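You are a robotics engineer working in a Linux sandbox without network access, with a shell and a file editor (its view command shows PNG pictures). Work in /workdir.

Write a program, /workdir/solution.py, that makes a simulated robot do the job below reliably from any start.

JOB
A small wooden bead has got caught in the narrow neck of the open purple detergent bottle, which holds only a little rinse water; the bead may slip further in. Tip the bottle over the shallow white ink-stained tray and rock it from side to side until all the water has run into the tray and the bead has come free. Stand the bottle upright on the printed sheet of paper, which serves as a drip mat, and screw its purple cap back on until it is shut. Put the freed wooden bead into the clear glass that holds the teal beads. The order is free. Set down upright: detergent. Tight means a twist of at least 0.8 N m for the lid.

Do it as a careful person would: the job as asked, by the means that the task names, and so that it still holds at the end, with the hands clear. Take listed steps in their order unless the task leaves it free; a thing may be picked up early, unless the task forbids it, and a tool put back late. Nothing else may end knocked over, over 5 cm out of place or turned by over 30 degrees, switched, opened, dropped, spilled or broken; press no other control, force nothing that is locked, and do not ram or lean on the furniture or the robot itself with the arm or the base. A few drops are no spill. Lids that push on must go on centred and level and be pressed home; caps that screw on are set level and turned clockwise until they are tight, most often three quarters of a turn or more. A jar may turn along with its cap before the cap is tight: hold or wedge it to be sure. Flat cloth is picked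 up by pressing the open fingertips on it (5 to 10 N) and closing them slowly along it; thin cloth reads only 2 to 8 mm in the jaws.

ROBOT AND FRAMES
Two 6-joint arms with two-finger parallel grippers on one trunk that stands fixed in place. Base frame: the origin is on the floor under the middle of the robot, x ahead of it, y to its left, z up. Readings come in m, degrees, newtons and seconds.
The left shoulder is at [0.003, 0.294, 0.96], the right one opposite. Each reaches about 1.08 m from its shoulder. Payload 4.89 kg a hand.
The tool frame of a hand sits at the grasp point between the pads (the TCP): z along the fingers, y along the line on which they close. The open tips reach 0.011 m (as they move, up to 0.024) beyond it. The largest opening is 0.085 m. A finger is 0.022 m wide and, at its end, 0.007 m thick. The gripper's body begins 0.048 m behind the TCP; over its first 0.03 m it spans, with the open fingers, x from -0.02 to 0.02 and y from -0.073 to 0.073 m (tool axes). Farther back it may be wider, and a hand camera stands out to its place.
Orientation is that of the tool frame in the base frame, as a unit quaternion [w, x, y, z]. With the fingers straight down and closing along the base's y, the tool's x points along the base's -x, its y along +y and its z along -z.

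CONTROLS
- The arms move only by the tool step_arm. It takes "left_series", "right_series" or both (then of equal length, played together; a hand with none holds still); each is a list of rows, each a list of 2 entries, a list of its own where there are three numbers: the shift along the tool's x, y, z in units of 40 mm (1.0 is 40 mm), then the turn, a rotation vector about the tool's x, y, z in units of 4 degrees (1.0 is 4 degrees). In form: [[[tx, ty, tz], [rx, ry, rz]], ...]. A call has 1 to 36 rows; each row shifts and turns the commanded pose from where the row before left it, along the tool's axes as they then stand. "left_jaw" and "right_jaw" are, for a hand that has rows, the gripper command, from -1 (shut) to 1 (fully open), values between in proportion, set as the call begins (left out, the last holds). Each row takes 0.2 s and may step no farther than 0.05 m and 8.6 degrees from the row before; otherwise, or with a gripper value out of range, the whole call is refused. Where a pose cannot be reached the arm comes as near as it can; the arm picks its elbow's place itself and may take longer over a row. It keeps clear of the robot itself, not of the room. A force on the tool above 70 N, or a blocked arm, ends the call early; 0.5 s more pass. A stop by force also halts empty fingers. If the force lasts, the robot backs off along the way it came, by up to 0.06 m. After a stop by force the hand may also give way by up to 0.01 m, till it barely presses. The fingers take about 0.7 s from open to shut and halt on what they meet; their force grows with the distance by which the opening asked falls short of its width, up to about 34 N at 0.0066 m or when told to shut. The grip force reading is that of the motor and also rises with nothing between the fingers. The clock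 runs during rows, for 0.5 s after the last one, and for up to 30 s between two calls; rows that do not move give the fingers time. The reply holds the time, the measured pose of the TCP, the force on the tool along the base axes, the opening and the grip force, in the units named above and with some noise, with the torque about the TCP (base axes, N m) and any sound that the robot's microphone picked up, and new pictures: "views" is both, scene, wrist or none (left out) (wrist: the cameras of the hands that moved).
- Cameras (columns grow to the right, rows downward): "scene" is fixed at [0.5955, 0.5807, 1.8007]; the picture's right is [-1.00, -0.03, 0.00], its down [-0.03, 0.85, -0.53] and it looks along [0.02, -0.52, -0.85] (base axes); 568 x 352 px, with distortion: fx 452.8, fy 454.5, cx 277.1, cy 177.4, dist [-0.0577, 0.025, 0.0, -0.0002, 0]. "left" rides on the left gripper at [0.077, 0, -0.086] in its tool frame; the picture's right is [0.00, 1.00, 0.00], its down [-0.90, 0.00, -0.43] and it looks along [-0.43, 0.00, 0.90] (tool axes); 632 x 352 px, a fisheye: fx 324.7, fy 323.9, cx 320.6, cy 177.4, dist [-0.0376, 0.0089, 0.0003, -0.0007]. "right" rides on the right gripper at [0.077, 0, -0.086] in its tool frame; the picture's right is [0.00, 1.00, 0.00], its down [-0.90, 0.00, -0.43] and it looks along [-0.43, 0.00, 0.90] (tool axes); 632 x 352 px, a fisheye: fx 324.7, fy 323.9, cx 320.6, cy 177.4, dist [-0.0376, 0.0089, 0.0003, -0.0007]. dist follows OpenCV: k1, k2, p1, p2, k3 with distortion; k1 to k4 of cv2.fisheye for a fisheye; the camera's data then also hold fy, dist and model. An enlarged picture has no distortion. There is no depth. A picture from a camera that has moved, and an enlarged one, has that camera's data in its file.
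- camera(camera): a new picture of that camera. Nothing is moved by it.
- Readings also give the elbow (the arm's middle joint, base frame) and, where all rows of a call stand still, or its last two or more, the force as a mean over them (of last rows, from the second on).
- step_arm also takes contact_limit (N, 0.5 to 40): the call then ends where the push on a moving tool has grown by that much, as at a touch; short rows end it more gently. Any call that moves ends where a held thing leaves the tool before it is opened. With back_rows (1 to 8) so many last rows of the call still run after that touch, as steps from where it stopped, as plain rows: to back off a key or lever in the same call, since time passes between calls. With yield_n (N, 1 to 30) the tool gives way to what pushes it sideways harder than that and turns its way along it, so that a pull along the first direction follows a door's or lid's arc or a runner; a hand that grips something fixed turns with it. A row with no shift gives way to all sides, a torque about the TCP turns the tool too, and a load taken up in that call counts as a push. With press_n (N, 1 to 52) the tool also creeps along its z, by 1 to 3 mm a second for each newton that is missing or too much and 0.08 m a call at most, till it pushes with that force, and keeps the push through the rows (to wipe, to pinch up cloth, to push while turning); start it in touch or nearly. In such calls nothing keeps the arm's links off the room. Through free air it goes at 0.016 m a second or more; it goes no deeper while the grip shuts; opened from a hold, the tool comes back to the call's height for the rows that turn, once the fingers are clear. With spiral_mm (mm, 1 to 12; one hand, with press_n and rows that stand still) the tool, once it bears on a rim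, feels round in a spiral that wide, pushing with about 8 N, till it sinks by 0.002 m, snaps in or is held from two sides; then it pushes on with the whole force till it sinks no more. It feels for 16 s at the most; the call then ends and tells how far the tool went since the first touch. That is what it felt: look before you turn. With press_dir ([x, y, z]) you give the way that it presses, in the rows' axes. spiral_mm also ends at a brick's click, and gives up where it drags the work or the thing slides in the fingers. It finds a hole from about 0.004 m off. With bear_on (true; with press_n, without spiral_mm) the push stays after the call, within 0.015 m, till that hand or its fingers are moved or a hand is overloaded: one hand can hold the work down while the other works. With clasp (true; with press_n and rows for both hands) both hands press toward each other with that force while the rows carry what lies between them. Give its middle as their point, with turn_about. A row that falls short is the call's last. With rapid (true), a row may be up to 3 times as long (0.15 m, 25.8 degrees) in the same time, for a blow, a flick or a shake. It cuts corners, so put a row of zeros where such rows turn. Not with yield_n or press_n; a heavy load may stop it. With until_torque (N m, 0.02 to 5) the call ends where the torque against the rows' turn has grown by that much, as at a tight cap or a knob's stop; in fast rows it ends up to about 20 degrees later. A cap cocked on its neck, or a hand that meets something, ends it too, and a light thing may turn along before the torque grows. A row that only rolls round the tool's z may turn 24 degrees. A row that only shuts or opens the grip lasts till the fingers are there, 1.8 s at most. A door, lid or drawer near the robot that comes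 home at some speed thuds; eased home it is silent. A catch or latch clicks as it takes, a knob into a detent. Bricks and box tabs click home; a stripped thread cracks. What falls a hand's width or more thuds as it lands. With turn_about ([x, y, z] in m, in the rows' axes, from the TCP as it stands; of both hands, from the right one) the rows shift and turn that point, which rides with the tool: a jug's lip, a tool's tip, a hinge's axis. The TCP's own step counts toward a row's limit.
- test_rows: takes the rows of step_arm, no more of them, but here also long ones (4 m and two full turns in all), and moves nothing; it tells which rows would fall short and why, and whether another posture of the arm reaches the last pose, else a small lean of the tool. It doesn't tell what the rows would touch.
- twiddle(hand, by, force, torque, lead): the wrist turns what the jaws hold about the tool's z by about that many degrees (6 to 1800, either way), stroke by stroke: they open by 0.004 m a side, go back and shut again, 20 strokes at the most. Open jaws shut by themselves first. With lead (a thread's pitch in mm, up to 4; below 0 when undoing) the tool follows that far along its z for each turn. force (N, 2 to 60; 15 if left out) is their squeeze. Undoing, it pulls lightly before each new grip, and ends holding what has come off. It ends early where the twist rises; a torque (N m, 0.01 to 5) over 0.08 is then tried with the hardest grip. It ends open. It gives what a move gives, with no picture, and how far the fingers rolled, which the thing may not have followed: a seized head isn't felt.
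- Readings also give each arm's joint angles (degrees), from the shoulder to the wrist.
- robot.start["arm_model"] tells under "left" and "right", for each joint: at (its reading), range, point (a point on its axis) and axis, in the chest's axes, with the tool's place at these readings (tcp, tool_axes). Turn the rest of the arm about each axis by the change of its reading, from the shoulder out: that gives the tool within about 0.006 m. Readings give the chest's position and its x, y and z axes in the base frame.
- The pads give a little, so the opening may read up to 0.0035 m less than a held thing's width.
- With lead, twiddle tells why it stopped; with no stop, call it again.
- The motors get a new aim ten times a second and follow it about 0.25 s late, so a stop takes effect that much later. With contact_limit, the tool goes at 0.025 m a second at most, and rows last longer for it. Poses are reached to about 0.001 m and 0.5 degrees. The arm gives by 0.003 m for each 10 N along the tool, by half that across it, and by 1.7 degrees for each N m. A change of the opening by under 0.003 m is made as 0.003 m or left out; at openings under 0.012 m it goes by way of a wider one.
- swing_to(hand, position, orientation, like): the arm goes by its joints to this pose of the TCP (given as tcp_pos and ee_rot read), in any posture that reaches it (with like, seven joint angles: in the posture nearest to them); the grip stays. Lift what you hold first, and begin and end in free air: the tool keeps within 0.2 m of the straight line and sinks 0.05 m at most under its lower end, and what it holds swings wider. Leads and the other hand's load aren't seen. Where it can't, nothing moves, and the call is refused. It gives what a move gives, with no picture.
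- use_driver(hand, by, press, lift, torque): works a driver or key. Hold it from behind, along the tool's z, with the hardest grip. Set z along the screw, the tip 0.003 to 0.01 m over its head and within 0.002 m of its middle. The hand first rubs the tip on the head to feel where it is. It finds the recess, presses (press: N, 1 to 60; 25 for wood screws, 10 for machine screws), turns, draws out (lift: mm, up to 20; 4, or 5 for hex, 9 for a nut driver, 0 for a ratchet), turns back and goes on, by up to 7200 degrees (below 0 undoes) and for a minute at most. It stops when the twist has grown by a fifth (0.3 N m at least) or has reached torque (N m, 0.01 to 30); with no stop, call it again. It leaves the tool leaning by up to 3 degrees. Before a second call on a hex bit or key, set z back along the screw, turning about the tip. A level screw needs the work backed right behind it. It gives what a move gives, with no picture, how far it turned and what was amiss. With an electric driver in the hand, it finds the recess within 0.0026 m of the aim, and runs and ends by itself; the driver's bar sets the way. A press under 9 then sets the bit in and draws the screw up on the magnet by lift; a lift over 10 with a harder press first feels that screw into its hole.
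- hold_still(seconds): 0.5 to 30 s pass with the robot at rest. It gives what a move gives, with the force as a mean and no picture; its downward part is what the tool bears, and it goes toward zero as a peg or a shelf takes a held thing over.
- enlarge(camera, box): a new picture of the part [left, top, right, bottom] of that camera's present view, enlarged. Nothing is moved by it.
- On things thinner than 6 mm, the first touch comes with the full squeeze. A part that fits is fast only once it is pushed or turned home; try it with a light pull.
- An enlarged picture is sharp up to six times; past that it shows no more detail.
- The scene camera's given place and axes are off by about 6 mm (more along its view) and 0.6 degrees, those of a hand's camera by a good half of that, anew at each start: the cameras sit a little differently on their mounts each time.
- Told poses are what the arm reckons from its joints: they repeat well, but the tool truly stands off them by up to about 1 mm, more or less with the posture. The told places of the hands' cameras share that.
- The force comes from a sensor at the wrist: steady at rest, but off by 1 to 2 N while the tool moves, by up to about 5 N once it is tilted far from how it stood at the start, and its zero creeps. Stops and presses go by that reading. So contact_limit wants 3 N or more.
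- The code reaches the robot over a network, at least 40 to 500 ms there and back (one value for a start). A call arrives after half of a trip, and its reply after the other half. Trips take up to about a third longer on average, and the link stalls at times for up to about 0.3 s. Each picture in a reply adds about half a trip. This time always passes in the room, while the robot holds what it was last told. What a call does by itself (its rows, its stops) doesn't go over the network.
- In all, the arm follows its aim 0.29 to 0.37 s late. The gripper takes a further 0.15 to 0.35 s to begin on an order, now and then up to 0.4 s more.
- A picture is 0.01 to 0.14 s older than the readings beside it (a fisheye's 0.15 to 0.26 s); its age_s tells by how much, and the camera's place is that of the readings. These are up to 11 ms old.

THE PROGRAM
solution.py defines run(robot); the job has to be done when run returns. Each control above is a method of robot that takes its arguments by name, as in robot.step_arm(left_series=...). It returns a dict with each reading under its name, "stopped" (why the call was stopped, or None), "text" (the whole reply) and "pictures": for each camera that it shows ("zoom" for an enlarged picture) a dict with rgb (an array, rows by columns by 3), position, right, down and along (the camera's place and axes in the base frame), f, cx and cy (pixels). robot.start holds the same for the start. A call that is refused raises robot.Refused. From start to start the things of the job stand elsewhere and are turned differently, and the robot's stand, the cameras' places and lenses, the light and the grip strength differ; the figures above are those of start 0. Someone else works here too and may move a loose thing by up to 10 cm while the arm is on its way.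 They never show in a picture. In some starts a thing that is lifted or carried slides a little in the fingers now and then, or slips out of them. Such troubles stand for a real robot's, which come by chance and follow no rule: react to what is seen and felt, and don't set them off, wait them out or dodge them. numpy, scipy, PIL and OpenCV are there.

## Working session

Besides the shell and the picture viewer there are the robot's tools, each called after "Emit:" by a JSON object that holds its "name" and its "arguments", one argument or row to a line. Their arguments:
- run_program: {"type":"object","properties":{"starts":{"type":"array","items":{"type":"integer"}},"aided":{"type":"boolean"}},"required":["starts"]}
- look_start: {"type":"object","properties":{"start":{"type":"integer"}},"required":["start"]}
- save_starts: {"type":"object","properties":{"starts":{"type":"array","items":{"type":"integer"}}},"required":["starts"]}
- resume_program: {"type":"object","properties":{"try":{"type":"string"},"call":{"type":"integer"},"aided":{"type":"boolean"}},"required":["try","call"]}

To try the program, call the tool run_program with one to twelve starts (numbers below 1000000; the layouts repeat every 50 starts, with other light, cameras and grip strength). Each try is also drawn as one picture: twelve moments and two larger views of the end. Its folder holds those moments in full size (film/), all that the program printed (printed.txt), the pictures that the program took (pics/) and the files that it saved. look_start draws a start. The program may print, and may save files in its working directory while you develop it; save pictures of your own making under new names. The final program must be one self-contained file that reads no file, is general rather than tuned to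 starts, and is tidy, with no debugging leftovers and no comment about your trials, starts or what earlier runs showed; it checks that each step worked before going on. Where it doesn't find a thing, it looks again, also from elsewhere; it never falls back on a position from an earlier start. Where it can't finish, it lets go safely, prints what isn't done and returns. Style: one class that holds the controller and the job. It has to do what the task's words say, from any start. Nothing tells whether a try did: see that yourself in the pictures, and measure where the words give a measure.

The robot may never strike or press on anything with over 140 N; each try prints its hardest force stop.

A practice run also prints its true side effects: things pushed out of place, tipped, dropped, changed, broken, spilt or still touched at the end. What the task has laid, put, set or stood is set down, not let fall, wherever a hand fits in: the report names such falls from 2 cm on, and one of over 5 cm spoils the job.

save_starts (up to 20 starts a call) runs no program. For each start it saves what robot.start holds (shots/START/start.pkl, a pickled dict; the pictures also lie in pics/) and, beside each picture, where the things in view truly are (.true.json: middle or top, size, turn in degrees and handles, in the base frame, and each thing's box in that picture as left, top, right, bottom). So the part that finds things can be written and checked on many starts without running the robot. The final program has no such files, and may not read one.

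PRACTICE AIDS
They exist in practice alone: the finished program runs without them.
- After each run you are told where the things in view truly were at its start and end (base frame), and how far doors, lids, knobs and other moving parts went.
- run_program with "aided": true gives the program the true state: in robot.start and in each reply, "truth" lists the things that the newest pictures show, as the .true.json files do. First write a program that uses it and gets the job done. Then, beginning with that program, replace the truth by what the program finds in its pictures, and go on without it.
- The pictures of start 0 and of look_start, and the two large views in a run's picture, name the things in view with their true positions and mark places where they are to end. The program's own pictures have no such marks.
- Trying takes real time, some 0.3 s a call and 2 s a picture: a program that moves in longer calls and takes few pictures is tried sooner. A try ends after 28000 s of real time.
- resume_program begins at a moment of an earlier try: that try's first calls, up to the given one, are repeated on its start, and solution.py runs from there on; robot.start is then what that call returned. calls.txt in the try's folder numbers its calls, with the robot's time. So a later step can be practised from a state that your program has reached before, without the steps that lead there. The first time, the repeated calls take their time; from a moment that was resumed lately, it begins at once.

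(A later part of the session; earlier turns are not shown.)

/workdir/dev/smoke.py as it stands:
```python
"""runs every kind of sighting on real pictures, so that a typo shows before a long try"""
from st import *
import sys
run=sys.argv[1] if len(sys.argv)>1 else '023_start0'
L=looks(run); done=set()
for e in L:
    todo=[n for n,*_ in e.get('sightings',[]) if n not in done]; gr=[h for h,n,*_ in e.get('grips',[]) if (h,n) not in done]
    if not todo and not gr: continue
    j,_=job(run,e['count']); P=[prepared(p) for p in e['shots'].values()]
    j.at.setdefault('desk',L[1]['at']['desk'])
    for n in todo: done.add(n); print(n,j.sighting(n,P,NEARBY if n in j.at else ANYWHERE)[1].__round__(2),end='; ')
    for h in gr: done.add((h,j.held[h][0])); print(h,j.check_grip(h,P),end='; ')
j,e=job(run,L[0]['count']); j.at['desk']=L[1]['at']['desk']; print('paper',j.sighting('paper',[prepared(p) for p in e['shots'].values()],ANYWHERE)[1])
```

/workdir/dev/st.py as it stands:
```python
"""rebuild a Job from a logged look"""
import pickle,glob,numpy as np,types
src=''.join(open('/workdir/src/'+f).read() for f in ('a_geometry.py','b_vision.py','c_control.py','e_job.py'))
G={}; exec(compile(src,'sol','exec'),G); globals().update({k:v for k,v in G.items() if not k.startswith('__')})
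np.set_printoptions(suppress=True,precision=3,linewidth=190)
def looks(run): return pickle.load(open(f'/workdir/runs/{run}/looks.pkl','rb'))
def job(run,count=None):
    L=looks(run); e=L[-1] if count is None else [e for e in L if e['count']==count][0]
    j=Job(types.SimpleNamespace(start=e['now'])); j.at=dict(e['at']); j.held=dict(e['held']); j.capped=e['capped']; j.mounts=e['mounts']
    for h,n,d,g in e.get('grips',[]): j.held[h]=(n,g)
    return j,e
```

```bash
cd /workdir; sed -n 341,660p src/e_job.py
```

```text
    def wound_back(self, height, grip):
        """The left tool's pose with the cap level at height on the bottle's axis, and its last joint wound back."""
        cap = standing(*place(self.pose_of('bottle') @ shifted(z=RIM_Z))[:2], 0, height)
        return cap @ turned('z', WOUND_BACK - joints_for('left', cap @ grip)[5]) @ grip

    def cap_height(self):
        return place(self.held_pose('left'))[2] - DESK_Z

    def lift_cap_off(self):
        self.move('left', [shifted(z=SPOUT_Z + 0.025 - self.cap_height()) @ self.tool('left')], 0.3, contact_limit=15)
        self.capped = False

    def bring_cap(self):
        """The left hand brings the cap over the neck, and the right one takes the handle."""
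        if self.can_cap(self.at['bottle']):
            self.go_to_any('left', self.wound_back(SPOUT_Z + 0.025, self.held['left'][1])[None])
            if self.grip_handle():
                return
        self.make_sure(self.can_cap)
        self.take_handle()
        self.go_to_any('left', self.wound_back(SPOUT_Z + 0.025, self.held['left'][1])[None])

    def seat_cap(self):
        """Sets the cap on the neck, down to the thread."""
        for _ in range(4):
            pictures = self.look('left', 'right')
            self.check_grip('left', pictures[:1])
            self.check_grip('right', pictures, stands=True)
            self.move('left', [self.wound_back(SPOUT_Z + above, self.held['left'][1]) for above in (0.025, 0.008)], 0.2)
            self.touch_down('left', 0.05)
            if self.cap_height() > RIM_Z + 0.008:
                self.play('left', [STILL] * 10, press_n=8, spiral_mm=7)
            if abs(self.cap_height() - RIM_Z) < 0.008 and self.holds('left'):
                self.capped = True
                return
            self.lift_cap_off()
        raise RuntimeError('the cap did not go on the neck')

    def regrip_cap(self):
        """Takes hold of the cap on the neck."""
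        grip = np.linalg.inv(self.pose_of('cap')) @ self.wound_back(CAP_SHUT_Z, CAP_GRIPS[0])
        self.set_jaws('left', OPEN)
        self.go_to_any('left', (self.pose_of('cap') @ grip @ shifted(z=-0.06))[None])
        if not self.close_on('left', 'cap', grip, 2 * CAP_R):
            self.capped = False
            raise RuntimeError('the cap is not on the neck')

    def turn_cap(self):
        """Turns the cap clockwise as far as the wrist goes; tells whether it has become tight."""
        self.play('left', [STILL] * 2)
        idle, axis = self.now['left_moment'][2], place(np.linalg.inv(self.held['left'][1])).tolist()
        self.play('left', [[[0, 0, 0], [0, 0, 2.5]]] * int((self.joints('left')[5] + WOUND_BACK) / 10),
                  press_n=8, until_torque=0.3, turn_about=axis)
        while self.now['left_moment'][2] - idle < TIGHT and self.joints('left')[5] > -WOUND_BACK and self.holds('left'):
            self.play('left', [[[0, 0, 0], [0, 0, 0.75]], STILL], turn_about=axis)
        return self.now['left_moment'][2] - idle >= TIGHT

    def cap_bottle(self):
        fresh = not self.capped
        if fresh:
            self.search('cap', 0.3, 80)
            self.make_sure(self.can_fetch_cap, self.can_cap)
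            self.take_cap()
            self.carry_cap()
            self.bring_cap()
            self.seat_cap()
            if place(self.held['left'][1])[2] > CAP_H - 0.004:      # it has slid down to the fingertips
                self.let_go('left', standoff=0.06)
        else:
            self.make_sure(self.can_cap)
            self.take_handle()
        for stroke in range(3):
            if not self.held['left']:
                self.regrip_cap()
            tight, turn = self.turn_cap(), WOUND_BACK - self.joints('left')[5]
            if tight and fresh and stroke == 0 and turn < 150:
                self.move('left', self.held_pose('left') @ turned('z', np.linspace(0, turn, 24)) @ self.held['left'][1])
                self.lift_cap_off()
                raise RuntimeError('the cap was cocked on the neck')
            self.let_go('left', standoff=0.06)
            if tight:
                return
        raise RuntimeError('the cap did not get tight')

    # ------------------------------------------------------------ the paper

    def overhang(self, poses):
        """How far the foot of the bottle reaches over the paper's edge; negative where it lies within."""
        return (np.abs(apply(np.linalg.inv(self.at['paper']) @ poses, SKINS['bottle'])[..., :2]) - PAPER_HALF).max((-1, -2))

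    def carry_to_paper(self):
        x, y, yaw = grid(np.arange(-0.04, 0.05, 0.02), np.arange(-0.04, 0.05, 0.02), np.arange(140, 280, 10))
        spots = standing(*place(self.at['paper'] @ shifted(x, y)).T[:2], yaw)
        free = np.minimum(self.approach_room('right', spots @ HANDLE_GRIP, 'bottle', other=()),
                          self.room_around('right', apply(spots, SKINS['bottle']), 0, ('bottle', 'desk'), other=()).min(1))
        cost = (30 * np.hypot(x, y) + 30 * self.overhang(spots)
                + np.maximum(35 - joints_for('right', spots @ HANDLE_GRIP)[:, 2], 0) / 20)
        if not self.carry_to_any(spots[free > 0.02][np.argsort(cost[free > 0.02])][:12], PAPER_LIFT):
            raise RuntimeError('no way to the paper')

    def stand_on_paper(self):
        if not self.held['right']:
            self.take_handle()
        lifted = joints_for('right', self.hovering('right', PAPER_LIFT)[None])
        self.look_round(self.search('paper', 0.55, 50, other=lifted))
        self.lift_bottle(PAPER_LIFT)
        self.carry_to_paper()
        if self.has_moved('paper', self.look('left'), 0.7):
            self.carry_to_paper()
        self.set_down('right')
        pictures = self.look('left', 'right')
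        self.has_moved('paper', pictures[:1], 0.7)
        if not self.locate('bottle', pictures) or self.overhang(self.at['bottle']) > 0.01:
            raise RuntimeError('the bottle does not stand on the paper')
        self.park('right')

    # ------------------------------------------------------------ the bead

    def over_foot(self, poses):
        """How high the fingertips are above what the bead lies on."""
        return apply(poses, FINGERTIPS)[..., 2].min(-1) - place(self.at['bead'])[2] + BEAD_R

    def bead_grips(self):
        """Tool poses round the bead, and their costs: best from straight above, centred, and far from the tray's wall."""
        heading, pitch, aside = grid(np.arange(0, 360, 10), (90, 70, 110, 45), (0, -0.005, 0.005))
        poses = self.at['bead'] @ pointing(heading, pitch) @ shifted(aside, 0, -0.016)
        lift = np.maximum(0.002 - self.over_foot(poses), 0)
        poses = shifted(z=lift) @ poses
        outside = beside(BLOCKS['tray'], apply(np.linalg.inv(self.at['tray']) @ poses, FINGERTIPS))[..., 0]
        wall = (-outside if self.inside('tray', self.at['bead']) else outside).min(1)
        cost = 400 * (np.maximum(0.014 - wall, 0) + lift) + 120 * np.abs(aside) + np.abs(pitch - 90) / 15
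        clear = self.approach_room('left', poses, 'tray', BEAD_OPENING, 0.05) > 0.008
        return poses[clear], cost[clear]

    def roll_bead(self):
        """Rolls the bead away from the tray's wall, under the shut fingertips."""
        x, y, _ = place(self.at['tray']) - place(self.at['bead'])
        heading = np.degrees(np.arctan2(y, x)) + (0 if self.inside('tray', self.at['bead']) else 180)
        away = shifted(*place(self.at['bead'])) @ turned('z', heading)
        self.move('left', [shifted(z=0.025) @ self.tool('left')], 0.3)
        self.set_jaws('left', 0)
        self.go_to_any('left', away @ shifted(-0.007, 0, 0.047) @ pointing((0, 180), 90))
        if self.touch_down('left', 0.018, 3):
            self.move('left', [shifted(*0.028 * away[:2, 0], -0.001) @ self.tool('left')], 0.1)

    def pinch_bead(self):
        """Shuts the fingers on the bead, unless the tray's rim keeps them from it; tells whether they hold it."""
        poses, cost = self.bead_grips()
        grip = np.linalg.inv(self.at['bead']) @ poses[self.go_to_any('left', poses @ shifted(z=-0.05), cost)]
        if not self.locate('bead', self.look('left'), 0.02):
            return False
        self.move('left', shifted(z=np.array([0.03, 0.016])) @ self.at['bead'] @ grip, 0.3)
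        self.touch_down('left', 0.027, 3)
        if self.over_foot(self.tool('left')) > 0.007:
            self.roll_bead()
            return False
        self.move('left', [shifted(z=0.0035) @ self.tool('left')], 0.2)
        self.set_jaws('left', 0)
        return self.holds('left')

    def take_bead(self):
        """Picks the bead up; tells False if it lies in the glass already."""
        for _ in range(8):
            self.set_jaws('left', BEAD_OPENING)
            pictures = self.search('bead', 0.25, 85)
            self.locate('tray', pictures)
            self.has_moved('glass', pictures)
            if self.inside('glass', self.at['bead']):
                return False
            if self.pinch_bead():
                self.held['left'] = 'bead', np.linalg.inv(self.at['bead']) @ self.tool('left')
            self.move('left', [shifted(z=0.04) @ self.tool('left')], 0.3)
            if self.held['left']:
                return True
        raise RuntimeError('could not pick up the bead')

    def move_bead(self):
        self.search('glass', 0.3, 80)
        if not self.take_bead():
            return
        for _ in range(3):
            planned = self.at['glass']
            poses = planned @ shifted(z=GLASS_H + 0.05) @ pointing(np.arange(0, 360, 15), 90)
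            room = np.minimum(self.room('left', poses), self.room('left', poses @ shifted(z=0.07), ('glass',)))
            self.go_to_any('left', poses[room > 0.015])
            if not self.locate('glass', self.look('left')):
                self.search('glass', 0.3, 80)
            elif np.linalg.norm(place(self.at['glass']) - place(planned)) < 0.02:
                break
        else:
            raise RuntimeError('could not get over the glass')
        pose = self.tool('left')
        pose[:2, 3] = place(self.at['glass'])[:2]
        self.move('left', [pose, pose @ shifted(z=0.04)], 0.3)
        self.touch_down('left', 0.06, 3)
        self.move('left', [shifted(z=0.003) @ self.tool('left')], 0.2)
        if not self.holds('left') or place(self.held_pose('left'))[2] > DESK_Z + GLASS_H - 0.02:
            raise RuntimeError('the bead did not get down into the glass')
        self.let_go('left', 0.025, 0.12)
        if self.locate('bead', self.look('left')) and not self.inside('glass', self.at['bead']):
            raise RuntimeError('the bead lies beside the glass')

    # ------------------------------------------------------------ things that have fallen

    def ways_to_cap(self, grips, bottle, hands=('left',)):
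        """How many of some grips on the cap are clear, with the bottle at a given pose."""
        return np.sum([self.approach_room(hand, self.at['cap'] @ grips, 'cap', other=(), things={'bottle': bottle}) > 0.018
                       for hand in hands])

    def free_cap(self):
        """Stands the bottle where it is not in the way to the fallen cap."""
        before, most = self.at['bottle'], self.ways_to_cap(CAP_SLANTS, FAR, OTHER)
        if not most:
            raise RuntimeError('the cap lies out of reach')
        self.make_sure(lambda spot: np.linalg.norm(place(spot) - place(before)) > 0.15,
                       lambda spot: self.ways_to_cap(CAP_SLANTS, spot, OTHER) >= 0.9 * most)

    def turn_cap_over(self):
        """Stands the cap on its open end; if that is too far a turn, lays it where a slanting hand can take it next."""
        spots = (self.cap_spots()[:48, None] @ turned('z', np.arange(0, 360, 30))).reshape(-1, 4, 4)
        room = self.approach_room('left', spots @ LYING['cap'] @ CAP_SLANTS[:2, None], 'cap', other=(), things={'cap': FAR})
        laid = spots[room.max(0) > 0.015, None] @ LYING['cap'] @ turned('z', np.arange(0, 180, 30))
        spots = np.concatenate([spots, laid.reshape(-1, 4, 4)])
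        costs = (turn_between(self.at['cap'], spots) / 150 + 2 * np.linalg.norm(place(spots) - place(self.at['cap']), axis=1)
                 + 6 * ~upright(spots))
        if not self.transfer('cap', spots, costs, (2 * CAP_R, OPEN, CAP_SLANTS, 0)):
            self.free_cap()

    def stand_up(self):
        """Finds what has fallen, and stands it upright again."""
        for name in sorted(self.fallen):
            for _ in range(8):
                self.look_round(self.search(name, 0.36, 75))
                if upright(self.at[name]) and (name == 'bottle' or self.ways_to_cap(CAP_GRIPS, FAR) >= 4):
                    self.fallen.remove(name)
                    break
                self.turn_cap_over() if name == 'cap' else self.turn_bottle()
            else:
                raise RuntimeError(f'could not stand the {name} up')

    # ------------------------------------------------------------ the whole job

    def survey(self):
        """Finds the desk, and on it the things that the arms have to mind."""
        x, y, yaw = grid(np.arange(-0.15, 0.25, 0.02), np.arange(-0.15, 0.2, 0.02), np.arange(-8, 9, 2))
        corners = standing(0.27, 0.295, -45) @ shifted(x, y) @ turned('z', yaw)
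        for aside in (0, 15, -15):
            for hand in ('right', 'left'):
                pose = shifted(*place(SURVEY[hand])) @ turned('z', aside) @ shifted(*-place(SURVEY[hand])) @ SURVEY[hand]
                self.call('swing_to', hand=hand, position=place(pose).tolist(),
                          orientation=np.roll(Rotation.from_matrix(pose[:3, :3]).as_quat(), 1).tolist(),
                          like=np.insert(joints_for(hand, pose), 2, 0).tolist())
            pictures = self.look('left', 'right')
            desk, score = match('desk', pictures[:1], corners, 0.02)
            if score > 0.6:
                self.at['desk'] = self.at['furniture'] = desk
                break
        else:
            raise RuntimeError('the desk is nowhere to be seen')
        for name, count in (('bottle', 2), ('cap', 2), ('tray', 1), ('glass', 1)):
            self.locate(name, pictures[:count], ANYWHERE)
        for name in ('bottle', 'cap', 'tray', 'glass'):
            if name not in self.at:
                self.search(name, 0.45, 70)

    def put_aside(self):
        """Lays the cap on a free place of the desk, or the bead into the tray."""
        name, grip = self.held['left']
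        if name == 'bead':
            spots = self.at['tray'] @ shifted(z=TRAY_FLOOR + BEAD_R) @ turned('z', np.arange(0, 360, 30))
        else:
            spots = (self.cap_spots()[:, None] @ turned('z', np.arange(0, 360, 60))).reshape(-1, 4, 4)
        poses = shifted(z=0.04) @ spots @ grip
        room = self.room('left', poses, ('desk', 'tray') if name == 'bead' else ('desk',), OPEN)
        self.go_to_any('left', poses[room > 0.03], -40 * np.minimum(room[room > 0.03], 0.08))
        self.touch_down('left', 0.06, 3)
        self.let_go('left', BEAD_OPENING if name == 'bead' else OPEN)

    def clear_hands(self):
        """Sets down what the hands hold, and takes them out of the way."""
        for hand in ('left', 'right'):
            if self.held[hand] and (not self.holds(hand) or self.held[hand][0] == 'cap' and self.capped):
                self.let_go(hand, standoff=0.06)
            elif self.held[hand] and not upright(self.held_pose(hand)) and self.held[hand][0] in self.fallen:
                self.set_down(hand)
            elif self.held[hand] and self.held[hand][0] != 'bottle':
                self.put_aside()
            elif self.held[hand] and place(self.held_pose(hand))[2] < DESK_Z + 0.004:
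                self.let_go(hand)
            elif self.held[hand]:
                self.set_down(hand) if hand == 'left' else self.stand_bottle()
        for hand in ('left', 'right'):
            self.park(hand)

    def run(self):
        steps = [(self.survey, 'finding the things'), (self.empty_bottle, 'emptying the bottle into the tray'),
                 (self.cap_bottle, 'screwing the cap on'), (self.stand_on_paper, 'standing the bottle on the paper'),
                 (self.move_bead, 'putting the bead into the glass'), (self.clear_hands, 'taking the hands away')]
        failures = 0
        while steps and failures < 5:
            try:
                if failures:
                    self.clear_hands()
                    self.stand_up()
                steps[0][0]()
                steps, failures = steps[1:], 0
            except Exception as trouble:
                print(f'Trouble in {steps[0][1]}: {trouble}.')
                failures += 1
        if steps:
                self.clear_hands()
            print('Not done:', '; '.join(text for _, text in steps) + '.')


def run(robot):
    Job(robot).run()
```

```bash
cd /workdir; cat src/b_vision.py; cat src/dev.sh src/final.sh; cat dev/rep2.sh dev/fk.sh
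```

```text
# ---------------------------------------------------------------- pictures


def lens(picture, angle):
    """How far from the middle of a fisheye picture a ray shows, in focal lengths."""
    return angle * np.polyval([*picture['dist'][::-1], 1], angle ** 2)


def rays_through(picture, rows, columns):
    x, y = (columns - picture['cx']) / picture['f'], (rows - picture['cy']) / picture['fy']
    aside, angles = np.hypot(x, y) + 1e-9, np.linspace(0, 1.6, 400)
    angle = np.interp(aside, lens(picture, angles), angles)
    return np.stack([x * np.sin(angle) / aside, y * np.sin(angle) / aside, np.cos(angle)], -1) @ picture['axes']


def pixels_of(picture, points):
    """Rows and columns at which points show."""
    x, y, z = np.moveaxis((points - picture['position']) @ picture['axes'].T, -1, 0)
    aside = np.hypot(x, y) + 1e-9
    scale = lens(picture, np.minimum(np.arctan2(aside, z), 1.6)) / aside
    return [picture['cy'] + picture['fy'] * y * scale, picture['cx'] + picture['f'] * x * scale]


def tone_at(picture, tone, points):
    """One of a picture's tones where the points show in it; NaN outside the picture."""
    return ndimage.map_coordinates(picture[tone], pixels_of(picture, points), order=1, cval=np.nan)


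def prepared(picture):
    """Adds to a picture its tones (logarithms of colour ratios) and the rays along the outline of what is purple."""
    picture = dict(picture, axes=np.array([picture[key] for key in ('right', 'down', 'along')]))
    smooth = cv2.GaussianBlur(picture['rgb'].astype(np.float32), (0, 0), 0.8)
    red, green, blue = np.moveaxis(np.log(smooth + 6), -1, 0)
    light, warm, pink = np.log(smooth.mean(-1) + 6), red - blue, (red + blue) / 2 - green
    purple = (pink > 0.25) & (blue - green > 0.4) & (blue > 3.4)
    purple = ndimage.binary_opening(purple | ndimage.binary_fill_holes(purple) & (light < 3.6))
    other = ((light > 4.3) & (pink < 0.12)) | ((warm > 0.4) & (red > 3.8))
    unclear = ndimage.binary_dilation(purple | (light < 3.9), iterations=2)
    outline = np.nonzero(ndimage.binary_dilation(purple) & ~ndimage.binary_erosion(purple, border_value=1))
    unclipped = np.where(smooth.max(-1) < 252, light, 0)
    tan = np.maximum(warm, np.percentile(warm[unclipped >= np.percentile(unclipped, 85)], 30) + 0.12)
    ink = cv2.GaussianBlur(cv2.morphologyEx(light, cv2.MORPH_BLACKHAT, np.ones((7, 7), np.uint8)), (0, 0), 2)
    ink[ndimage.binary_dilation(ink > 0.075, iterations=6)] = np.nan       # print is fainter than the edges of things
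    warm, rosy, ink = np.where(unclear, np.nan, [warm, red - green, ink])
    return dict(picture, light=light, red=red, teal=green - red, tan=tan, warm=warm, rosy=rosy, ink=ink,
                purple=purple.astype(np.float32) - other,
                rays=rays_through(picture, *outline), sharp=ndimage.binary_dilation(other, iterations=3)[outline])


# ---------------------------------------------------------------- things told by the contrast along their edges

LEVERS = {'desk': 0.6, 'paper': 0.12, 'tray': 0.06}      # a turn of 1 radian moves their edges about so far


def rim_of(half, corner, z, count):
    """Points round a rounded rectangle, and the outward direction at each."""
    toward = oval(-half[0], half[0], half[1], 0, 2.0, count)
    toward /= np.abs(toward[:, :2] / half).max(1, keepdims=True)
    core = np.clip(toward, [corner - half[0], corner - half[1], 0], [half[0] - corner, half[1] - corner, 0])
    outward = unit(toward - core)
    return core + corner * outward + (0, 0, z), outward


def contrasts(name, gap):
    """Pairs of points on a thing: (tone, full contrast, points that have more of it, points that have less)."""
    if name == 'fingers':
        corners = np.array([(-0.011, 0, -0.024), (-0.011, 0, 0.0105), (0.011, 0, 0.0105), (0.011, 0.0065, 0.0105),
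                            (0.011, 0.0065, 0.003)]) + (0, OPEN / 2, 0)
        edge = np.concatenate([np.linspace(a, b, 8)[1:-1] for a, b in zip(corners, corners[1:])])
        outward = gap / 3 * np.repeat([(-0.7, -0.7, 0), (0, -0.8, 0.6), (0.5, 0, 0.8), (0.4, 0.9, 0)], 6, 0)
        return [('red', 0.8, (edge + outward) * side, (edge - outward) * side) for side in ((1, 1, 1), (1, -1, 1))]
    if name == 'desk':
        edge = np.array([(x, 0, 0) for x in np.linspace(0.05, 0.9, 24)] + [(0, y, 0) for y in np.linspace(0.05, 0.5, 24)])
        inward = np.repeat([(0, gap, 0), (gap, 0, 0)], 24, 0)
        return [('light', 0.5, edge + inward, edge - inward)]
    if name == 'tray':
        edge, outward = rim_of(TRAY_HALF, TRAY_CORNER, TRAY_H, 28)
        pairs = [('warm', 0.06, edge - (0.001 + gap) * outward, edge + gap * outward)]
        rim = edge - 0.002 * outward
        return pairs + [('light', 0.1, rim, rim + side * outward) for side in (-0.004, 0.004) if gap < 0.005]
    if name == 'paper':
        edge, outward = rim_of(PAPER_HALF, 0.005, 0, 48)
        text, blank = rim_of((0.054, 0.08), 0.005, 0, 24)
        lines = np.transpose(grid(np.linspace(0.02, 0.09, 4), np.linspace(-0.055, 0.07, 6), [0]))
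        text += (0.055, 0.008, 0)
        return [('rosy', 0.02, edge - (gap + 0.003) * outward, edge + (gap + 0.003) * outward),
                ('ink', 0.012, text - (gap + 0.006) * blank, text + (gap + 0.008) * blank),
                ('ink', 0.012, lines, lines - (0.125, 0, 0))]
    if name == 'glass':
        rim = circle(GLASS_R - 0.001, GLASS_H)
        return [('teal', 0.2, circle(0.019, 0.014), circle(0.036 + gap, 0.014)),
                *[('light', 0.2, circle(GLASS_R - 0.001 + side, GLASS_H), rim) for side in (-0.005, 0.005)]]
    inner, outer = circle(max(BEAD_R - 0.0005 - gap, 0.002), 0, 16), circle(BEAD_R + 0.0005 + gap, 0, 16)
    return [('tan', 0.2, inner, outer), ('warm', 0.3, inner, outer)]


def contrast_scores(name, pictures, poses, gap):
    """For each picture and pose, from -1 to 1, how well the thing's contrasts show."""
    scores = [[np.nan_to_num(np.tanh((tone_at(picture, tone, apply(poses, more))
                                      - tone_at(picture, tone, apply(poses, less))) / full)).mean(-1)
               for picture in pictures] for tone, full, more, less in contrasts(name, gap)]
    return np.min(scores, 0) if name == 'fingers' else np.mean(scores, 0)


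def match(name, pictures, poses, step):
    """The pose at which a thing's contrasts show best, and its score; the search starts from poses a step apart."""
    thirds = np.array([-1, 0, 1]) / 3
    x, y, z, yaw = grid(thirds, thirds, thirds if name == 'fingers' else [0],
                        np.degrees(thirds / LEVERS[name]) if name in LEVERS else [0])
    while True:
        scores = contrast_scores(name, pictures, poses, max(step, 0.0015)).sum(0)
        poses = poses[np.argsort(-scores)[:int(step * 20000)]]
        if step < 0.001:
            return poses[0], contrast_scores(name, pictures, poses[0], 0.003).max()
        poses = (poses[:, None] @ shifted(x * step, y * step, z * step) @ turned('z', yaw * step)).reshape(-1, 4, 4)
        step /= 3


# ---------------------------------------------------------------- purple things, told by their outline

# Level sections of the bottle (z, x0, x1, half width, power of the superellipse), and its handle's middle line.
BOTTLE_SECTIONS = np.array([(0, -0.08, 0.081, 0.045, 2.8), (0.191, -0.08, 0.081, 0.045, 3),
                            (0.207, -0.063, 0.05, 0.039, 2.7), (0.212, -0.053, 0.033, 0.036, 2.7),
                            (0.226, -0.0335, 0.0335, 0.0345, 2.5), (0.237, -0.026, 0.026, 0.0265, 2)])
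HANDLE_LINE = np.array([(0.0675, 0, 0.105), (0.0665, 0, 0.192), (0.0585, 0, 0.2035), (0.03, 0, 0.213)])
HEIGHTS = {'bottle': RIM_Z, 'cap': CAP_H, 'capped': CAP_SHUT_Z + CAP_H}
INSIDES = {'bottle': np.concatenate([oval(-0.075, 0.015, 0.038, z, count=6) for z in (0.11, 0.15, 0.19)] + [
    [(x, 0, z) for x in (-0.075, 0.075) for z in (0.004, 0.05, 0.1)], HANDLE_LINE, circle(0.025, 0.225, 4)]),
    'cap': np.concatenate([circle(CAP_R - 0.006, z, 8) for z in (0.006, CAP_H - 0.006)])}
INSIDES['capped'] = np.concatenate([INSIDES['bottle'], INSIDES['cap'][::4] + (0, 0, CAP_SHUT_Z)])
# The ways in which they lie when they have fallen, with their middles over the origin.
LYING = {'bottle': np.array([shifted(z=half) @ turned(axis, side) @ shifted(z=-RIM_Z / 2)
                             for axis, half in (('x', 0.046), ('y', 0.083)) for side in (90, -90)]),
         'cap': shifted(z=[CAP_R]) @ turned('x', 90) @ shifted(z=-CAP_H / 2)}
CAP_FLIP = shifted(z=CAP_H) @ turned('y', 180)      # the cap's outline is the same either way up
# How far a fit may shift a thing along, and turn it about, x, y and z: of the room, or of the tool that holds it.
ON_DESK = {'bottle': (0.05, 0.05, 0, 0, 0, 30), 'cap': (0.05, 0.05, 0, 0, 0, 0)}
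FALLEN = (0.05, 0.05, 0.002, 2, 2, 30)
IN_HAND = {'bottle': (0.008, 0.001, 0.008, 8, 8, 4), 'cap': (0.006, 0.0005, 0.003, 1, 3, 0)}


def middle_of(name, pose):
    return place(pose @ shifted(z=HEIGHTS.get(name, 0) / 2))


def depth(name, points):
    """About how far points lie outside the visible skin of the bottle, the cap or both; negative inside."""
    if name == 'capped':
        return np.minimum(depth('bottle', points), depth('cap', points - (0, 0, CAP_SHUT_Z)))
    x, y, z = np.moveaxis(points, -1, 0)
    ends = np.maximum(-z, z - HEIGHTS[name])
    if name == 'cap':
        side = np.hypot(x, y) - CAP_R
        return np.maximum(np.maximum(side, ends), 0.707 * (side + z - CAP_H + 0.004))
    x0, x1, half, power = (np.interp(z, BOTTLE_SECTIONS[:, 0], column) for column in BOTTLE_SECTIONS.T[1:])
    off = x - (x0 + x1) / 2
    side = np.hypot(off, y) * (1 - (np.abs(2 * off / (x1 - x0)) ** power + np.abs(y / half) ** power + 1e-12) ** (-1 / power))
    notch = np.minimum(x - 0.0225, np.minimum(z - 0.1115, 0.21 - z))
    result = np.maximum(np.maximum(side, ends), notch)
    for start, way in zip(HANDLE_LINE, np.diff(HANDLE_LINE, axis=0)):
        share = np.clip((points - start) @ way / (way @ way), 0, 1)
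        result = np.minimum(result, np.linalg.norm(points - start - share[..., None] * way, axis=-1) - 0.011)
    return result


def passing(name, pose, eyes, rays):
    """In a thing's frame: where each ray comes nearest to it or goes deepest, and where it first meets it."""
    eyes, rays = apply(np.linalg.inv(pose), eyes), rays @ pose[:3, :3]
    each = np.arange(len(rays))
    middle = eyes + rays * (((0, 0, HEIGHTS[name] / 2) - eyes) * rays).sum(1, keepdims=True)
    points = middle[:, None] + rays[:, None] * np.linspace(-1, 1, 41)[:, None] * (HEIGHTS[name] / 2 + 0.025)
    depths = depth(name, points)
    first = points[each, (depths <= np.maximum(depths.min(1, keepdims=True), 0)).argmax(1)]
    points = points[each, depths.argmin(1), None] + rays[:, None] * np.linspace(-0.005, 0.005, 11)[:, None]
    return points[each, depth(name, points).argmin(1)], first


def outline_near(name, pose, pictures, others, reach, count):
    """Eyes, rays and sharpness of the purple outline within reach of a thing, without that of the other things."""
    parts = []
    for picture in pictures:
        rays, sharp = picture['rays'], picture['sharp']
        eyes = np.broadcast_to(picture['position'], rays.shape)
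        ahead = rays @ (middle_of(name, pose) - picture['position']) > 0
        keep = ahead & (depth(name, passing(name, pose, eyes, rays)[0]) < reach)
        for other, other_pose in others.items():
            keep &= depth(other, passing(other, other_pose, eyes, rays)[0]) > 0.005
        chosen = np.flatnonzero(keep)[::keep.sum() // count | 1]
        parts.append((eyes[chosen], rays[chosen], sharp[chosen]))
    return [np.concatenate(part) for part in zip(*parts)]


def misses(name, pose, outline):
    """Where and by how much the rays of an outline pass a thing (below 0: go through it), and which of them count.

    A ray that borders on something dark, on the label or on the mouth only has to hit the thing; the others graze it.
    """
    eyes, rays, sharp = outline
    points, first = passing(name, pose, eyes, rays)
    mouth = (np.hypot(*first.T[:2]) < 0.0235) & (first[:, 2] > 0.24)
    label = (np.abs(first - (0, 0, 0.046)) < (0.072, 1, 0.042)).all(1) & (name != 'cap')
    miss = depth(name, points)
    return points, miss, (sharp & ~mouth & ~label) | (miss > 0)


def fit_outline(name, pose, tool, outline, widths=(0.016, 0.008, 0.004, 0.002)):
    """Moves a thing on the desk, or in the tool, till it fits an outline; tells its pose and the share that agrees."""
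    pivot = np.linalg.inv(pose) @ (standing(*middle_of(name, pose)[:2]) if tool is None else tool)
    kind = 'cap' if name == 'cap' else 'bottle'
    freedom = IN_HAND[kind] if tool is not None else ON_DESK[kind] if upright(pose) else FALLEN
    freedom, moved = np.concatenate([freedom[:3], np.radians(freedom[3:])]) + 1e-6, np.zeros(6)
    for width in np.repeat(widths, 3):
        points, miss, counts = misses(name, pose, outline)
        slope = depth(name, points[:, None] + 0.002 * np.eye(3)) - depth(name, points[:, None] - 0.002 * np.eye(3))
        along = outline[1] @ pose[:3, :3]
        normal = unit(slope - along * (slope * along).sum(1, keepdims=True) + 1e-9) @ pivot[:3, :3]
        change = np.concatenate([normal, np.cross(apply(np.linalg.inv(pivot), points), normal)], 1)
        weighted = change.T * counts / (1 + (miss / width) ** 2) ** 2 / (4 * width) ** 2
        step = np.linalg.solve(weighted @ change + np.diag(freedom ** -2), weighted @ miss - moved / freedom ** 2)
        move = shifted(*step[:3])
        move[:3, :3] = Rotation.from_rotvec(step[3:]).as_matrix()
        pose, moved = pose @ pivot @ move @ np.linalg.inv(pivot), moved + step
    grazes = np.abs(miss) < 0.003
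    return pose, grazes.sum() / max((counts | grazes).sum(), 0.6 * len(miss), 30)


def likeliest(name, pictures, guesses):
    """The few among many guesses at the bottle's pose whose silhouettes cover the most purple and the least else."""
    covers = np.zeros(len(guesses))
    for picture in pictures:
        tone = picture['purple'][::4, ::4] - 0.1
        rows, columns = pixels_of(picture, apply(guesses, SKINS['bottle'] * (1, 1, HEIGHTS[name] / SPOUT_Z)))
        for index, corners in enumerate((np.stack([columns, rows], -1) / 4).round().astype(np.int32)):
            silhouette = cv2.fillConvexPoly(np.zeros(tone.shape, np.uint8), cv2.convexHull(corners), 1)
            covers[index] += (tone * silhouette).sum()
    return guesses[np.argsort(-covers)[:6]]


def purple_scores(name, pictures, poses, others):
    """For each picture and pose, from -1 to 1, how purple the thing's place is; 0 where another explains it."""
    scores = np.array([np.nan_to_num(tone_at(picture, 'purple', apply(poses, INSIDES[name]))).mean(-1)
                       for picture in pictures])
    for picture, row in zip(pictures, scores):
        for other, other_pose in others.items():
            rays = unit(middle_of(name, poses[row > 0]) - picture['position'])
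            eyes = np.broadcast_to(picture['position'], rays.shape)
            row[row > 0] *= depth(other, passing(other, other_pose, eyes, rays)[0]) > 0.005
    return scores


def fit_purple(name, pictures, guesses, others, tool=None):
    """The pose of the bottle or the cap that fits best, starting from some guesses, and its score."""
    outline = outline_near(name, guesses[0], pictures, others, 0.04 if tool is None and upright(np.array(guesses)).all() else 0.15, 200)
    pose, _ = max((fit_outline(name, guess, tool, outline) for guess in guesses), key=lambda fit: fit[1])
    outline = outline_near(name, pose, pictures, others, 0.025 if tool is None else 0.15, 400)
    return fit_outline(name, pose, tool, outline, (0.004, 0.002))


def shading(pictures, pose):
    """The share of the cap that shows as it should: dark where one looks into its opening, and light elsewhere."""
    points, agrees = np.concatenate([INSIDES['cap'], circle(0.008, CAP_H / 2, 8)]), []
    for picture in pictures:
        eye = apply(np.linalg.inv(pose), [picture['position']])[0]
        entry = points + (eye - points) * points[:, 2:] / (points[:, 2:] - eye[2])
        into = (eye[2] < 0) & (np.linalg.norm(entry, axis=1) < CAP_R - 0.003)
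        dark = tone_at(picture, 'light', apply(pose, points)) < np.percentile(picture['light'], 80) - 1.3
        agrees.append(into == dark)
    return np.mean(agrees)


def fit_fallen_cap(pictures, guesses, others, before):
    """Like fit_purple, for a cap that may lie any way round; in doubt it still points as before."""
    fits = [fit_purple('cap', pictures, guesses[upright(guesses) == stands], others) for stands in (True, False)]
    fits += [(pose @ CAP_FLIP, score) for pose, score in fits]
    return max(fits, key=lambda fit: fit[1] + shading(pictures, fit[0]) + 0.08 * fit[0][:3, 2] @ before[:3, 2])


cd /workdir/src; cat a_geometry.py b_vision.py c_control.py e_job.py z_dev.py > ../solution.py
cd /workdir/src; cat a_geometry.py b_vision.py c_control.py e_job.py > ../solution.py
#!/bin/sh
# sh rep2.sh 039 : only the unusual lines
for r in /workdir/runs/$1_*; do echo "== $(basename $r) $(grep tight $r/dev.txt | tail -1 | cut -d' ' -f4-)"; grep -v "clear_hands$\|out of reach\|it sank and bears\|tight True\|pinch True\|MOVED bottle right \[ *-\?[0-9]\. *-\?[0-9]\. *-\?[0-9]\.\]\|GRIP right bottle  \[ *-\?[0-9]\. *-\?[0-9]\. *-\?[0-9]\.\]" $r/dev.txt | head -${2:-8} | cut -c1-140; done
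#!/bin/sh
# all 40 layouts through the stand-in; prints only trouble and a short summary
cd /workdir/dev; python3 fake.py ${1:-0} $((${1:-0}+20)) $2 > /tmp/f1.txt & python3 fake.py $((${1:-0}+20)) $((${1:-0}+40)) $2 > /tmp/f2.txt; wait
cat /tmp/f1.txt /tmp/f2.txt | grep -v "^[0-9]* ok" | cut -c1-200; cat /tmp/f1.txt /tmp/f2.txt | grep -c "^[0-9]* ok"
cat /tmp/f1.txt /tmp/f2.txt | awk '/ ok /{s+=$6;n++} END{print "mean sim time",s/n}'
```

```bash
cd /workdir/dev; export OMP_NUM_THREADS=1 OPENBLAS_NUM_THREADS=1; time sh fk.sh; cd ..; sh src/dev.sh; cd dev; time python3 smoke.py
```

```text
40
mean sim time 321.35
bottle 0.74; cap 0.83; tray 0.55; glass 0.67; right True; bead 0.91; left True; paper 0.6736223
real	4m39.180s
user	7m48.741s
sys	0m26.118s

real	0m12.127s
user	0m10.679s
sys	0m1.235s
```

Emit:
{"name": "run_program", "arguments": {
  "starts": [50,77,69,70,71,72,73,74,75,76,78,80],
  "aided": true
}}

```text
start 50: the program ran to its end; ended at 417 s after 152 calls; force stops 0; side effects: none; picture: runs/046_start50/film.png
truly, at the start (base frame, m): laundry detergent middle [0.942, 0.075, 0.881], turned 33.0 degrees; mixing tray middle [0.811, 0.227, 0.748], turned -144.0 degrees; paper sheet middle [1.082, -0.283, 0.74], its own corners [[0.906, -0.293, 0.74], [1.047, -0.456, 0.74], [1.258, -0.273, 0.74], [1.116, -0.11, 0.74]], 100% lying open; wooden bead middle [0.933, 0.069, 0.99], turned -57.0 degrees; bead jar middle [0.484, 0.202, 0.786], turned 44.0 degrees
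truly, at the end (base frame, m): laundry detergent middle [1.065, -0.301, 0.882], turned -153.0 degrees; mixing tray middle [0.811, 0.227, 0.748], turned -144.0 degrees; paper sheet middle [1.085, -0.282, 0.74], its own corners [[0.909, -0.295, 0.74], [1.053, -0.456, 0.74], [1.261, -0.269, 0.74], [1.116, -0.109, 0.74]], 100% lying open; wooden bead middle [0.492, 0.199, 0.767], turned 152.0 degrees; bead jar middle [0.484, 0.202, 0.786], turned 44.0 degrees; cassette tape middle [0.368, 0.537, 0.765], turned -33.0 degrees

start 77: the program ran to its end; ended at 462 s after 186 calls; force stops 0; side effects: none; picture: runs/046_start77/film.png
truly, at the start (base frame, m): laundry detergent middle [0.923, 0.062, 0.881], turned -72.0 degrees; mixing tray middle [0.625, 0.39, 0.748], turned -108.0 degrees; paper sheet middle [1.011, -0.212, 0.74], its own corners [[0.835, -0.222, 0.74], [0.977, -0.385, 0.74], [1.187, -0.202, 0.74], [1.046, -0.039, 0.74]], 100% lying open; wooden bead middle [0.92, 0.072, 0.99], turned -162.0 degrees; bead jar middle [0.524, 0.248, 0.786], turned -102.0 degrees
truly, at the end (base frame, m): laundry detergent middle [0.997, -0.235, 0.882], turned -137.0 degrees; mixing tray middle [0.625, 0.39, 0.748], turned -108.0 degrees; paper sheet middle [1.012, -0.212, 0.74], its own corners [[0.837, -0.227, 0.74], [0.983, -0.386, 0.74], [1.188, -0.197, 0.74], [1.042, -0.038, 0.74]], 100% lying open; wooden bead middle [0.507, 0.235, 0.766], turned -31.0 degrees; bead jar middle [0.524, 0.248, 0.786], turned -102.0 degrees
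Trouble in emptying the bottle into the tray: the bottle has slid in the fingers.

start 69: the program ran to its end; ended at 392 s after 153 calls; force stops 0; side effects: none; picture: runs/046_start69/film.png
truly, at the start (base frame, m): laundry detergent middle [0.969, 0.04, 0.881], turned 27.0 degrees; mixing tray middle [0.677, 0.222, 0.748], turned -63.0 degrees; paper sheet middle [1.011, -0.212, 0.74], its own corners [[0.835, -0.222, 0.74], [0.977, -0.385, 0.74], [1.187, -0.202, 0.74], [1.046, -0.039, 0.74]], 100% lying open; wooden bead middle [0.961, 0.036, 0.99], turned -63.0 degrees; bead jar middle [0.487, 0.292, 0.786], turned -25.0 degrees
truly, at the end (base frame, m): laundry detergent middle [1.006, -0.215, 0.882], turned -139.0 degrees; mixing tray middle [0.677, 0.222, 0.748], turned -63.0 degrees; paper sheet middle [1.012, -0.212, 0.74], its own corners [[0.836, -0.221, 0.74], [0.977, -0.384, 0.74], [1.188, -0.202, 0.74], [1.047, -0.039, 0.74]], 100% lying open; wooden bead middle [0.493, 0.287, 0.766], turned 102.0 degrees; bead jar middle [0.487, 0.292, 0.786], turned -25.0 degrees

start 70: the program ran to its end; ended at 373 s after 149 calls; force stops 0; side effects: none; picture: runs/046_start70/film.png
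truly, at the start (base frame, m): laundry detergent middle [0.913, 0.105, 0.881], turned 87.0 degrees; mixing tray middle [0.566, 0.117, 0.748], turned -128.0 degrees; paper sheet middle [1.011, -0.212, 0.74], its own corners [[0.835, -0.222, 0.74], [0.977, -0.385, 0.74], [1.187, -0.202, 0.74], [1.046, -0.039, 0.74]], 100% lying open; wooden bead middle [0.912, 0.095, 0.99], turned -3.0 degrees; bead jar middle [0.611, 0.355, 0.786], turned 77.0 degrees
truly, at the end (base frame, m): laundry detergent middle [1.008, -0.214, 0.882], turned -140.0 degrees; mixing tray middle [0.566, 0.117, 0.748], turned -128.0 degrees; paper sheet middle [1.013, -0.211, 0.74], its own corners [[0.836, -0.222, 0.74], [0.979, -0.385, 0.74], [1.189, -0.201, 0.74], [1.046, -0.038, 0.74]], 100% lying open; wooden bead middle [0.607, 0.337, 0.767], turned -118.0 degrees; bead jar middle [0.611, 0.355, 0.786], turned 77.0 degrees

start 71: the program ran to its end; ended at 416 s after 156 calls; force stops 0; side effects: none; picture: runs/046_start71/film.png
truly, at the start (base frame, m): laundry detergent middle [0.827, -0.081, 0.881], turned -97.0 degrees; mixing tray middle [0.836, 0.187, 0.748], turned -71.0 degrees; paper sheet middle [1.011, -0.212, 0.74], its own corners [[0.835, -0.222, 0.74], [0.977, -0.385, 0.74], [1.187, -0.202, 0.74], [1.046, -0.039, 0.74]], 100% lying open; wooden bead middle [0.828, -0.071, 0.99], turned 173.0 degrees; bead jar middle [0.583, 0.378, 0.786], turned -27.0 degrees; lid middle [0.686, -0.021, 0.76], turned -45.0 degrees
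truly, at the end (base frame, m): laundry detergent middle [1.005, -0.221, 0.882], turned -139.0 degrees; mixing tray middle [0.836, 0.187, 0.748], turned -71.0 degrees; paper sheet middle [1.012, -0.211, 0.74], its own corners [[0.836, -0.221, 0.74], [0.978, -0.384, 0.74], [1.189, -0.201, 0.74], [1.047, -0.038, 0.74]], 100% lying open; wooden bead middle [0.584, 0.36, 0.767], turned 160.0 degrees; bead jar middle [0.583, 0.378, 0.786], turned -27.0 degrees

start 72: the program ran to its end; ended at 648 s after 240 calls; force stops 0; side effects: wood bead on the floor; bead jar was pushed out of place; bead jar was dropped, not set down; picture: runs/046_start72/film.png
truly, at the start (base frame, m): laundry detergent middle [0.835, 0.17, 0.881], turned -146.0 degrees; mixing tray middle [0.559, 0.165, 0.748], turned -18.0 degrees; paper sheet middle [1.047, -0.177, 0.74], its own corners [[0.87, -0.187, 0.74], [1.012, -0.35, 0.74], [1.223, -0.167, 0.74], [1.081, -0.004, 0.74]], 100% lying open; wooden bead middle [0.843, 0.176, 0.99], turned 124.0 degrees; bead jar middle [0.566, 0.482, 0.786], turned 8.0 degrees
truly, at the end (base frame, m): laundry detergent middle [1.048, -0.178, 0.882], turned -146.0 degrees; mixing tray middle [0.559, 0.165, 0.748], turned -18.0 degrees; paper sheet middle [1.047, -0.176, 0.74], its own corners [[0.871, -0.187, 0.74], [1.013, -0.35, 0.74], [1.223, -0.166, 0.74], [1.082, -0.003, 0.74]], 100% lying open; bead jar middle [0.529, 0.404, 0.786], turned -143.0 degrees
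Trouble in putting the bead into the glass: the bead did not get down into the glass.
Trouble in putting the bead into the glass: the bead is nowhere to be seen.
Trouble in putting the bead into the glass: the bead is nowhere to be seen.
Trouble in putting the bead into the glass: the bead is nowhere to be seen.
Trouble in putting the bead into the glass: the bead is nowhere to be seen.
Not done: putting the bead into the glass; taking the hands away.

start 73: the program ran to its end; ended at 409 s after 150 calls; force stops 0; side effects: none; picture: runs/046_start73/film.png
truly, at the start (base frame, m): laundry detergent middle [0.981, 0.027, 0.881], turned 49.0 degrees; mixing tray middle [0.718, 0.281, 0.748], turned 111.0 degrees; paper sheet middle [1.047, -0.247, 0.74], its own corners [[0.87, -0.258, 0.74], [1.012, -0.421, 0.74], [1.223, -0.237, 0.74], [1.081, -0.074, 0.74]], 100% lying open; wooden bead middle [0.975, 0.019, 0.99], turned -42.0 degrees; bead jar middle [0.544, 0.359, 0.786], turned -163.0 degrees
truly, at the end (base frame, m): laundry detergent middle [1.042, -0.252, 0.885], turned -138.0 degrees; mixing tray middle [0.718, 0.281, 0.748], turned 111.0 degrees; paper sheet middle [1.047, -0.247, 0.74], its own corners [[0.87, -0.257, 0.74], [1.012, -0.42, 0.74], [1.223, -0.238, 0.74], [1.081, -0.074, 0.74]], 100% lying open; wooden bead middle [0.532, 0.373, 0.767], turned -17.0 degrees; bead jar middle [0.545, 0.359, 0.786], turned -163.0 degrees; cassette tape middle [0.332, 0.573, 0.765], turned -33.0 degrees

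start 74: the program ran to its end; ended at 406 s after 152 calls; force stops 0; side effects: none; picture: runs/046_start74/film.png
truly, at the start (base frame, m): laundry detergent middle [0.969, 0.059, 0.881], turned -58.0 degrees; mixing tray middle [0.749, 0.195, 0.748], turned 79.0 degrees; paper sheet middle [1.011, -0.212, 0.74], its own corners [[0.835, -0.222, 0.74], [0.977, -0.385, 0.74], [1.187, -0.202, 0.74], [1.046, -0.039, 0.74]], 100% lying open; wooden bead middle [0.964, 0.068, 0.99], turned -148.0 degrees; bead jar middle [0.491, 0.443, 0.786], turned 165.0 degrees
truly, at the end (base frame, m): laundry detergent middle [1.007, -0.215, 0.882], turned -139.0 degrees; mixing tray middle [0.749, 0.195, 0.748], turned 79.0 degrees; paper sheet middle [1.011, -0.212, 0.74], its own corners [[0.835, -0.221, 0.74], [0.976, -0.385, 0.74], [1.187, -0.203, 0.74], [1.046, -0.039, 0.74]], 100% lying open; wooden bead middle [0.484, 0.429, 0.766], turned 152.0 degrees; bead jar middle [0.491, 0.443, 0.786], turned 165.0 degrees

start 75: the program ran to its end; ended at 414 s after 150 calls; force stops 0; side effects: none; picture: runs/046_start75/film.png
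truly, at the start (base frame, m): laundry detergent middle [0.916, 0.017, 0.881], turned 26.0 degrees; mixing tray middle [0.499, 0.317, 0.748], turned -139.0 degrees; paper sheet middle [1.011, -0.212, 0.74], its own corners [[0.835, -0.222, 0.74], [0.977, -0.385, 0.74], [1.187, -0.202, 0.74], [1.046, -0.039, 0.74]], 100% lying open; wooden bead middle [0.907, 0.012, 0.99], turned -64.0 degrees; bead jar middle [0.576, 0.485, 0.786], turned 168.0 degrees
truly, at the end (base frame, m): laundry detergent middle [1.018, -0.215, 0.882], turned -141.0 degrees; mixing tray middle [0.499, 0.317, 0.748], turned -139.0 degrees; paper sheet middle [1.011, -0.211, 0.74], its own corners [[0.835, -0.22, 0.74], [0.975, -0.384, 0.74], [1.187, -0.203, 0.74], [1.047, -0.039, 0.74]], 100% lying open; wooden bead middle [0.575, 0.494, 0.767], turned -79.0 degrees; bead jar middle [0.576, 0.485, 0.786], turned 168.0 degrees

start 76: the program ran to its end; ended at 377 s after 152 calls; force stops 0; side effects: none; picture: runs/046_start76/film.png
truly, at the start (base frame, m): laundry detergent middle [0.837, 0.084, 0.881], turned -14.0 degrees; mixing tray middle [0.675, 0.223, 0.748], turned 39.0 degrees; paper sheet middle [1.011, -0.212, 0.74], its own corners [[0.835, -0.222, 0.74], [0.977, -0.385, 0.74], [1.187, -0.202, 0.74], [1.046, -0.039, 0.74]], 100% lying open; wooden bead middle [0.827, 0.087, 0.99], turned -104.0 degrees; bead jar middle [0.544, 0.274, 0.786], turned 37.0 degrees
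truly, at the end (base frame, m): laundry detergent middle [1.015, -0.215, 0.882], turned -140.0 degrees; mixing tray middle [0.675, 0.223, 0.748], turned 39.0 degrees; paper sheet middle [1.012, -0.212, 0.74], its own corners [[0.836, -0.223, 0.74], [0.979, -0.385, 0.74], [1.188, -0.201, 0.74], [1.046, -0.038, 0.74]], 100% lying open; wooden bead middle [0.532, 0.281, 0.766], turned 36.0 degrees; bead jar middle [0.544, 0.274, 0.786], turned 37.0 degrees

start 78: the program ran to its end; ended at 369 s after 135 calls; force stops 0; side effects: none; picture: runs/046_start78/film.png
truly, at the start (base frame, m): laundry detergent middle [0.91, 0.054, 0.881], turned -139.0 degrees; mixing tray middle [0.506, 0.242, 0.748], turned -152.0 degrees; paper sheet middle [1.011, -0.212, 0.74], its own corners [[0.835, -0.222, 0.74], [0.977, -0.385, 0.74], [1.187, -0.202, 0.74], [1.046, -0.039, 0.74]], 100% lying open; wooden bead middle [0.918, 0.061, 0.99], turned 131.0 degrees; bead jar middle [0.725, 0.317, 0.786], turned 133.0 degrees
truly, at the end (base frame, m): laundry detergent middle [1.013, -0.212, 0.882], turned -139.0 degrees; mixing tray middle [0.506, 0.242, 0.748], turned -152.0 degrees; paper sheet middle [1.011, -0.213, 0.74], its own corners [[0.835, -0.222, 0.74], [0.976, -0.386, 0.74], [1.187, -0.203, 0.74], [1.046, -0.04, 0.74]], 100% lying open; wooden bead middle [0.737, 0.313, 0.767], turned -62.0 degrees; bead jar middle [0.725, 0.317, 0.786], turned 134.0 degrees

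start 80: the program ran to its end; ended at 432 s after 157 calls; force stops 0; side effects: none; picture: runs/046_start80/film.png
truly, at the start (base frame, m): laundry detergent middle [0.833, 0.047, 0.881], turned 149.0 degrees; mixing tray middle [0.68, 0.214, 0.748], turned 149.0 degrees; paper sheet middle [1.011, -0.212, 0.74], its own corners [[0.835, -0.222, 0.74], [0.977, -0.385, 0.74], [1.187, -0.202, 0.74], [1.046, -0.039, 0.74]], 100% lying open; wooden bead middle [0.841, 0.041, 0.99], turned 58.0 degrees; bead jar middle [0.528, 0.147, 0.786], turned -41.0 degrees; lid middle [0.686, -0.021, 0.76], turned -45.0 degrees
truly, at the end (base frame, m): laundry detergent middle [1.016, -0.212, 0.882], turned -139.0 degrees; mixing tray middle [0.68, 0.214, 0.748], turned 149.0 degrees; paper sheet middle [1.012, -0.212, 0.74], its own corners [[0.836, -0.222, 0.74], [0.978, -0.385, 0.74], [1.188, -0.201, 0.74], [1.046, -0.038, 0.74]], 100% lying open; wooden bead middle [0.528, 0.139, 0.767], turned -7.0 degrees; bead jar middle [0.528, 0.147, 0.786], turned -41.0 degrees
```

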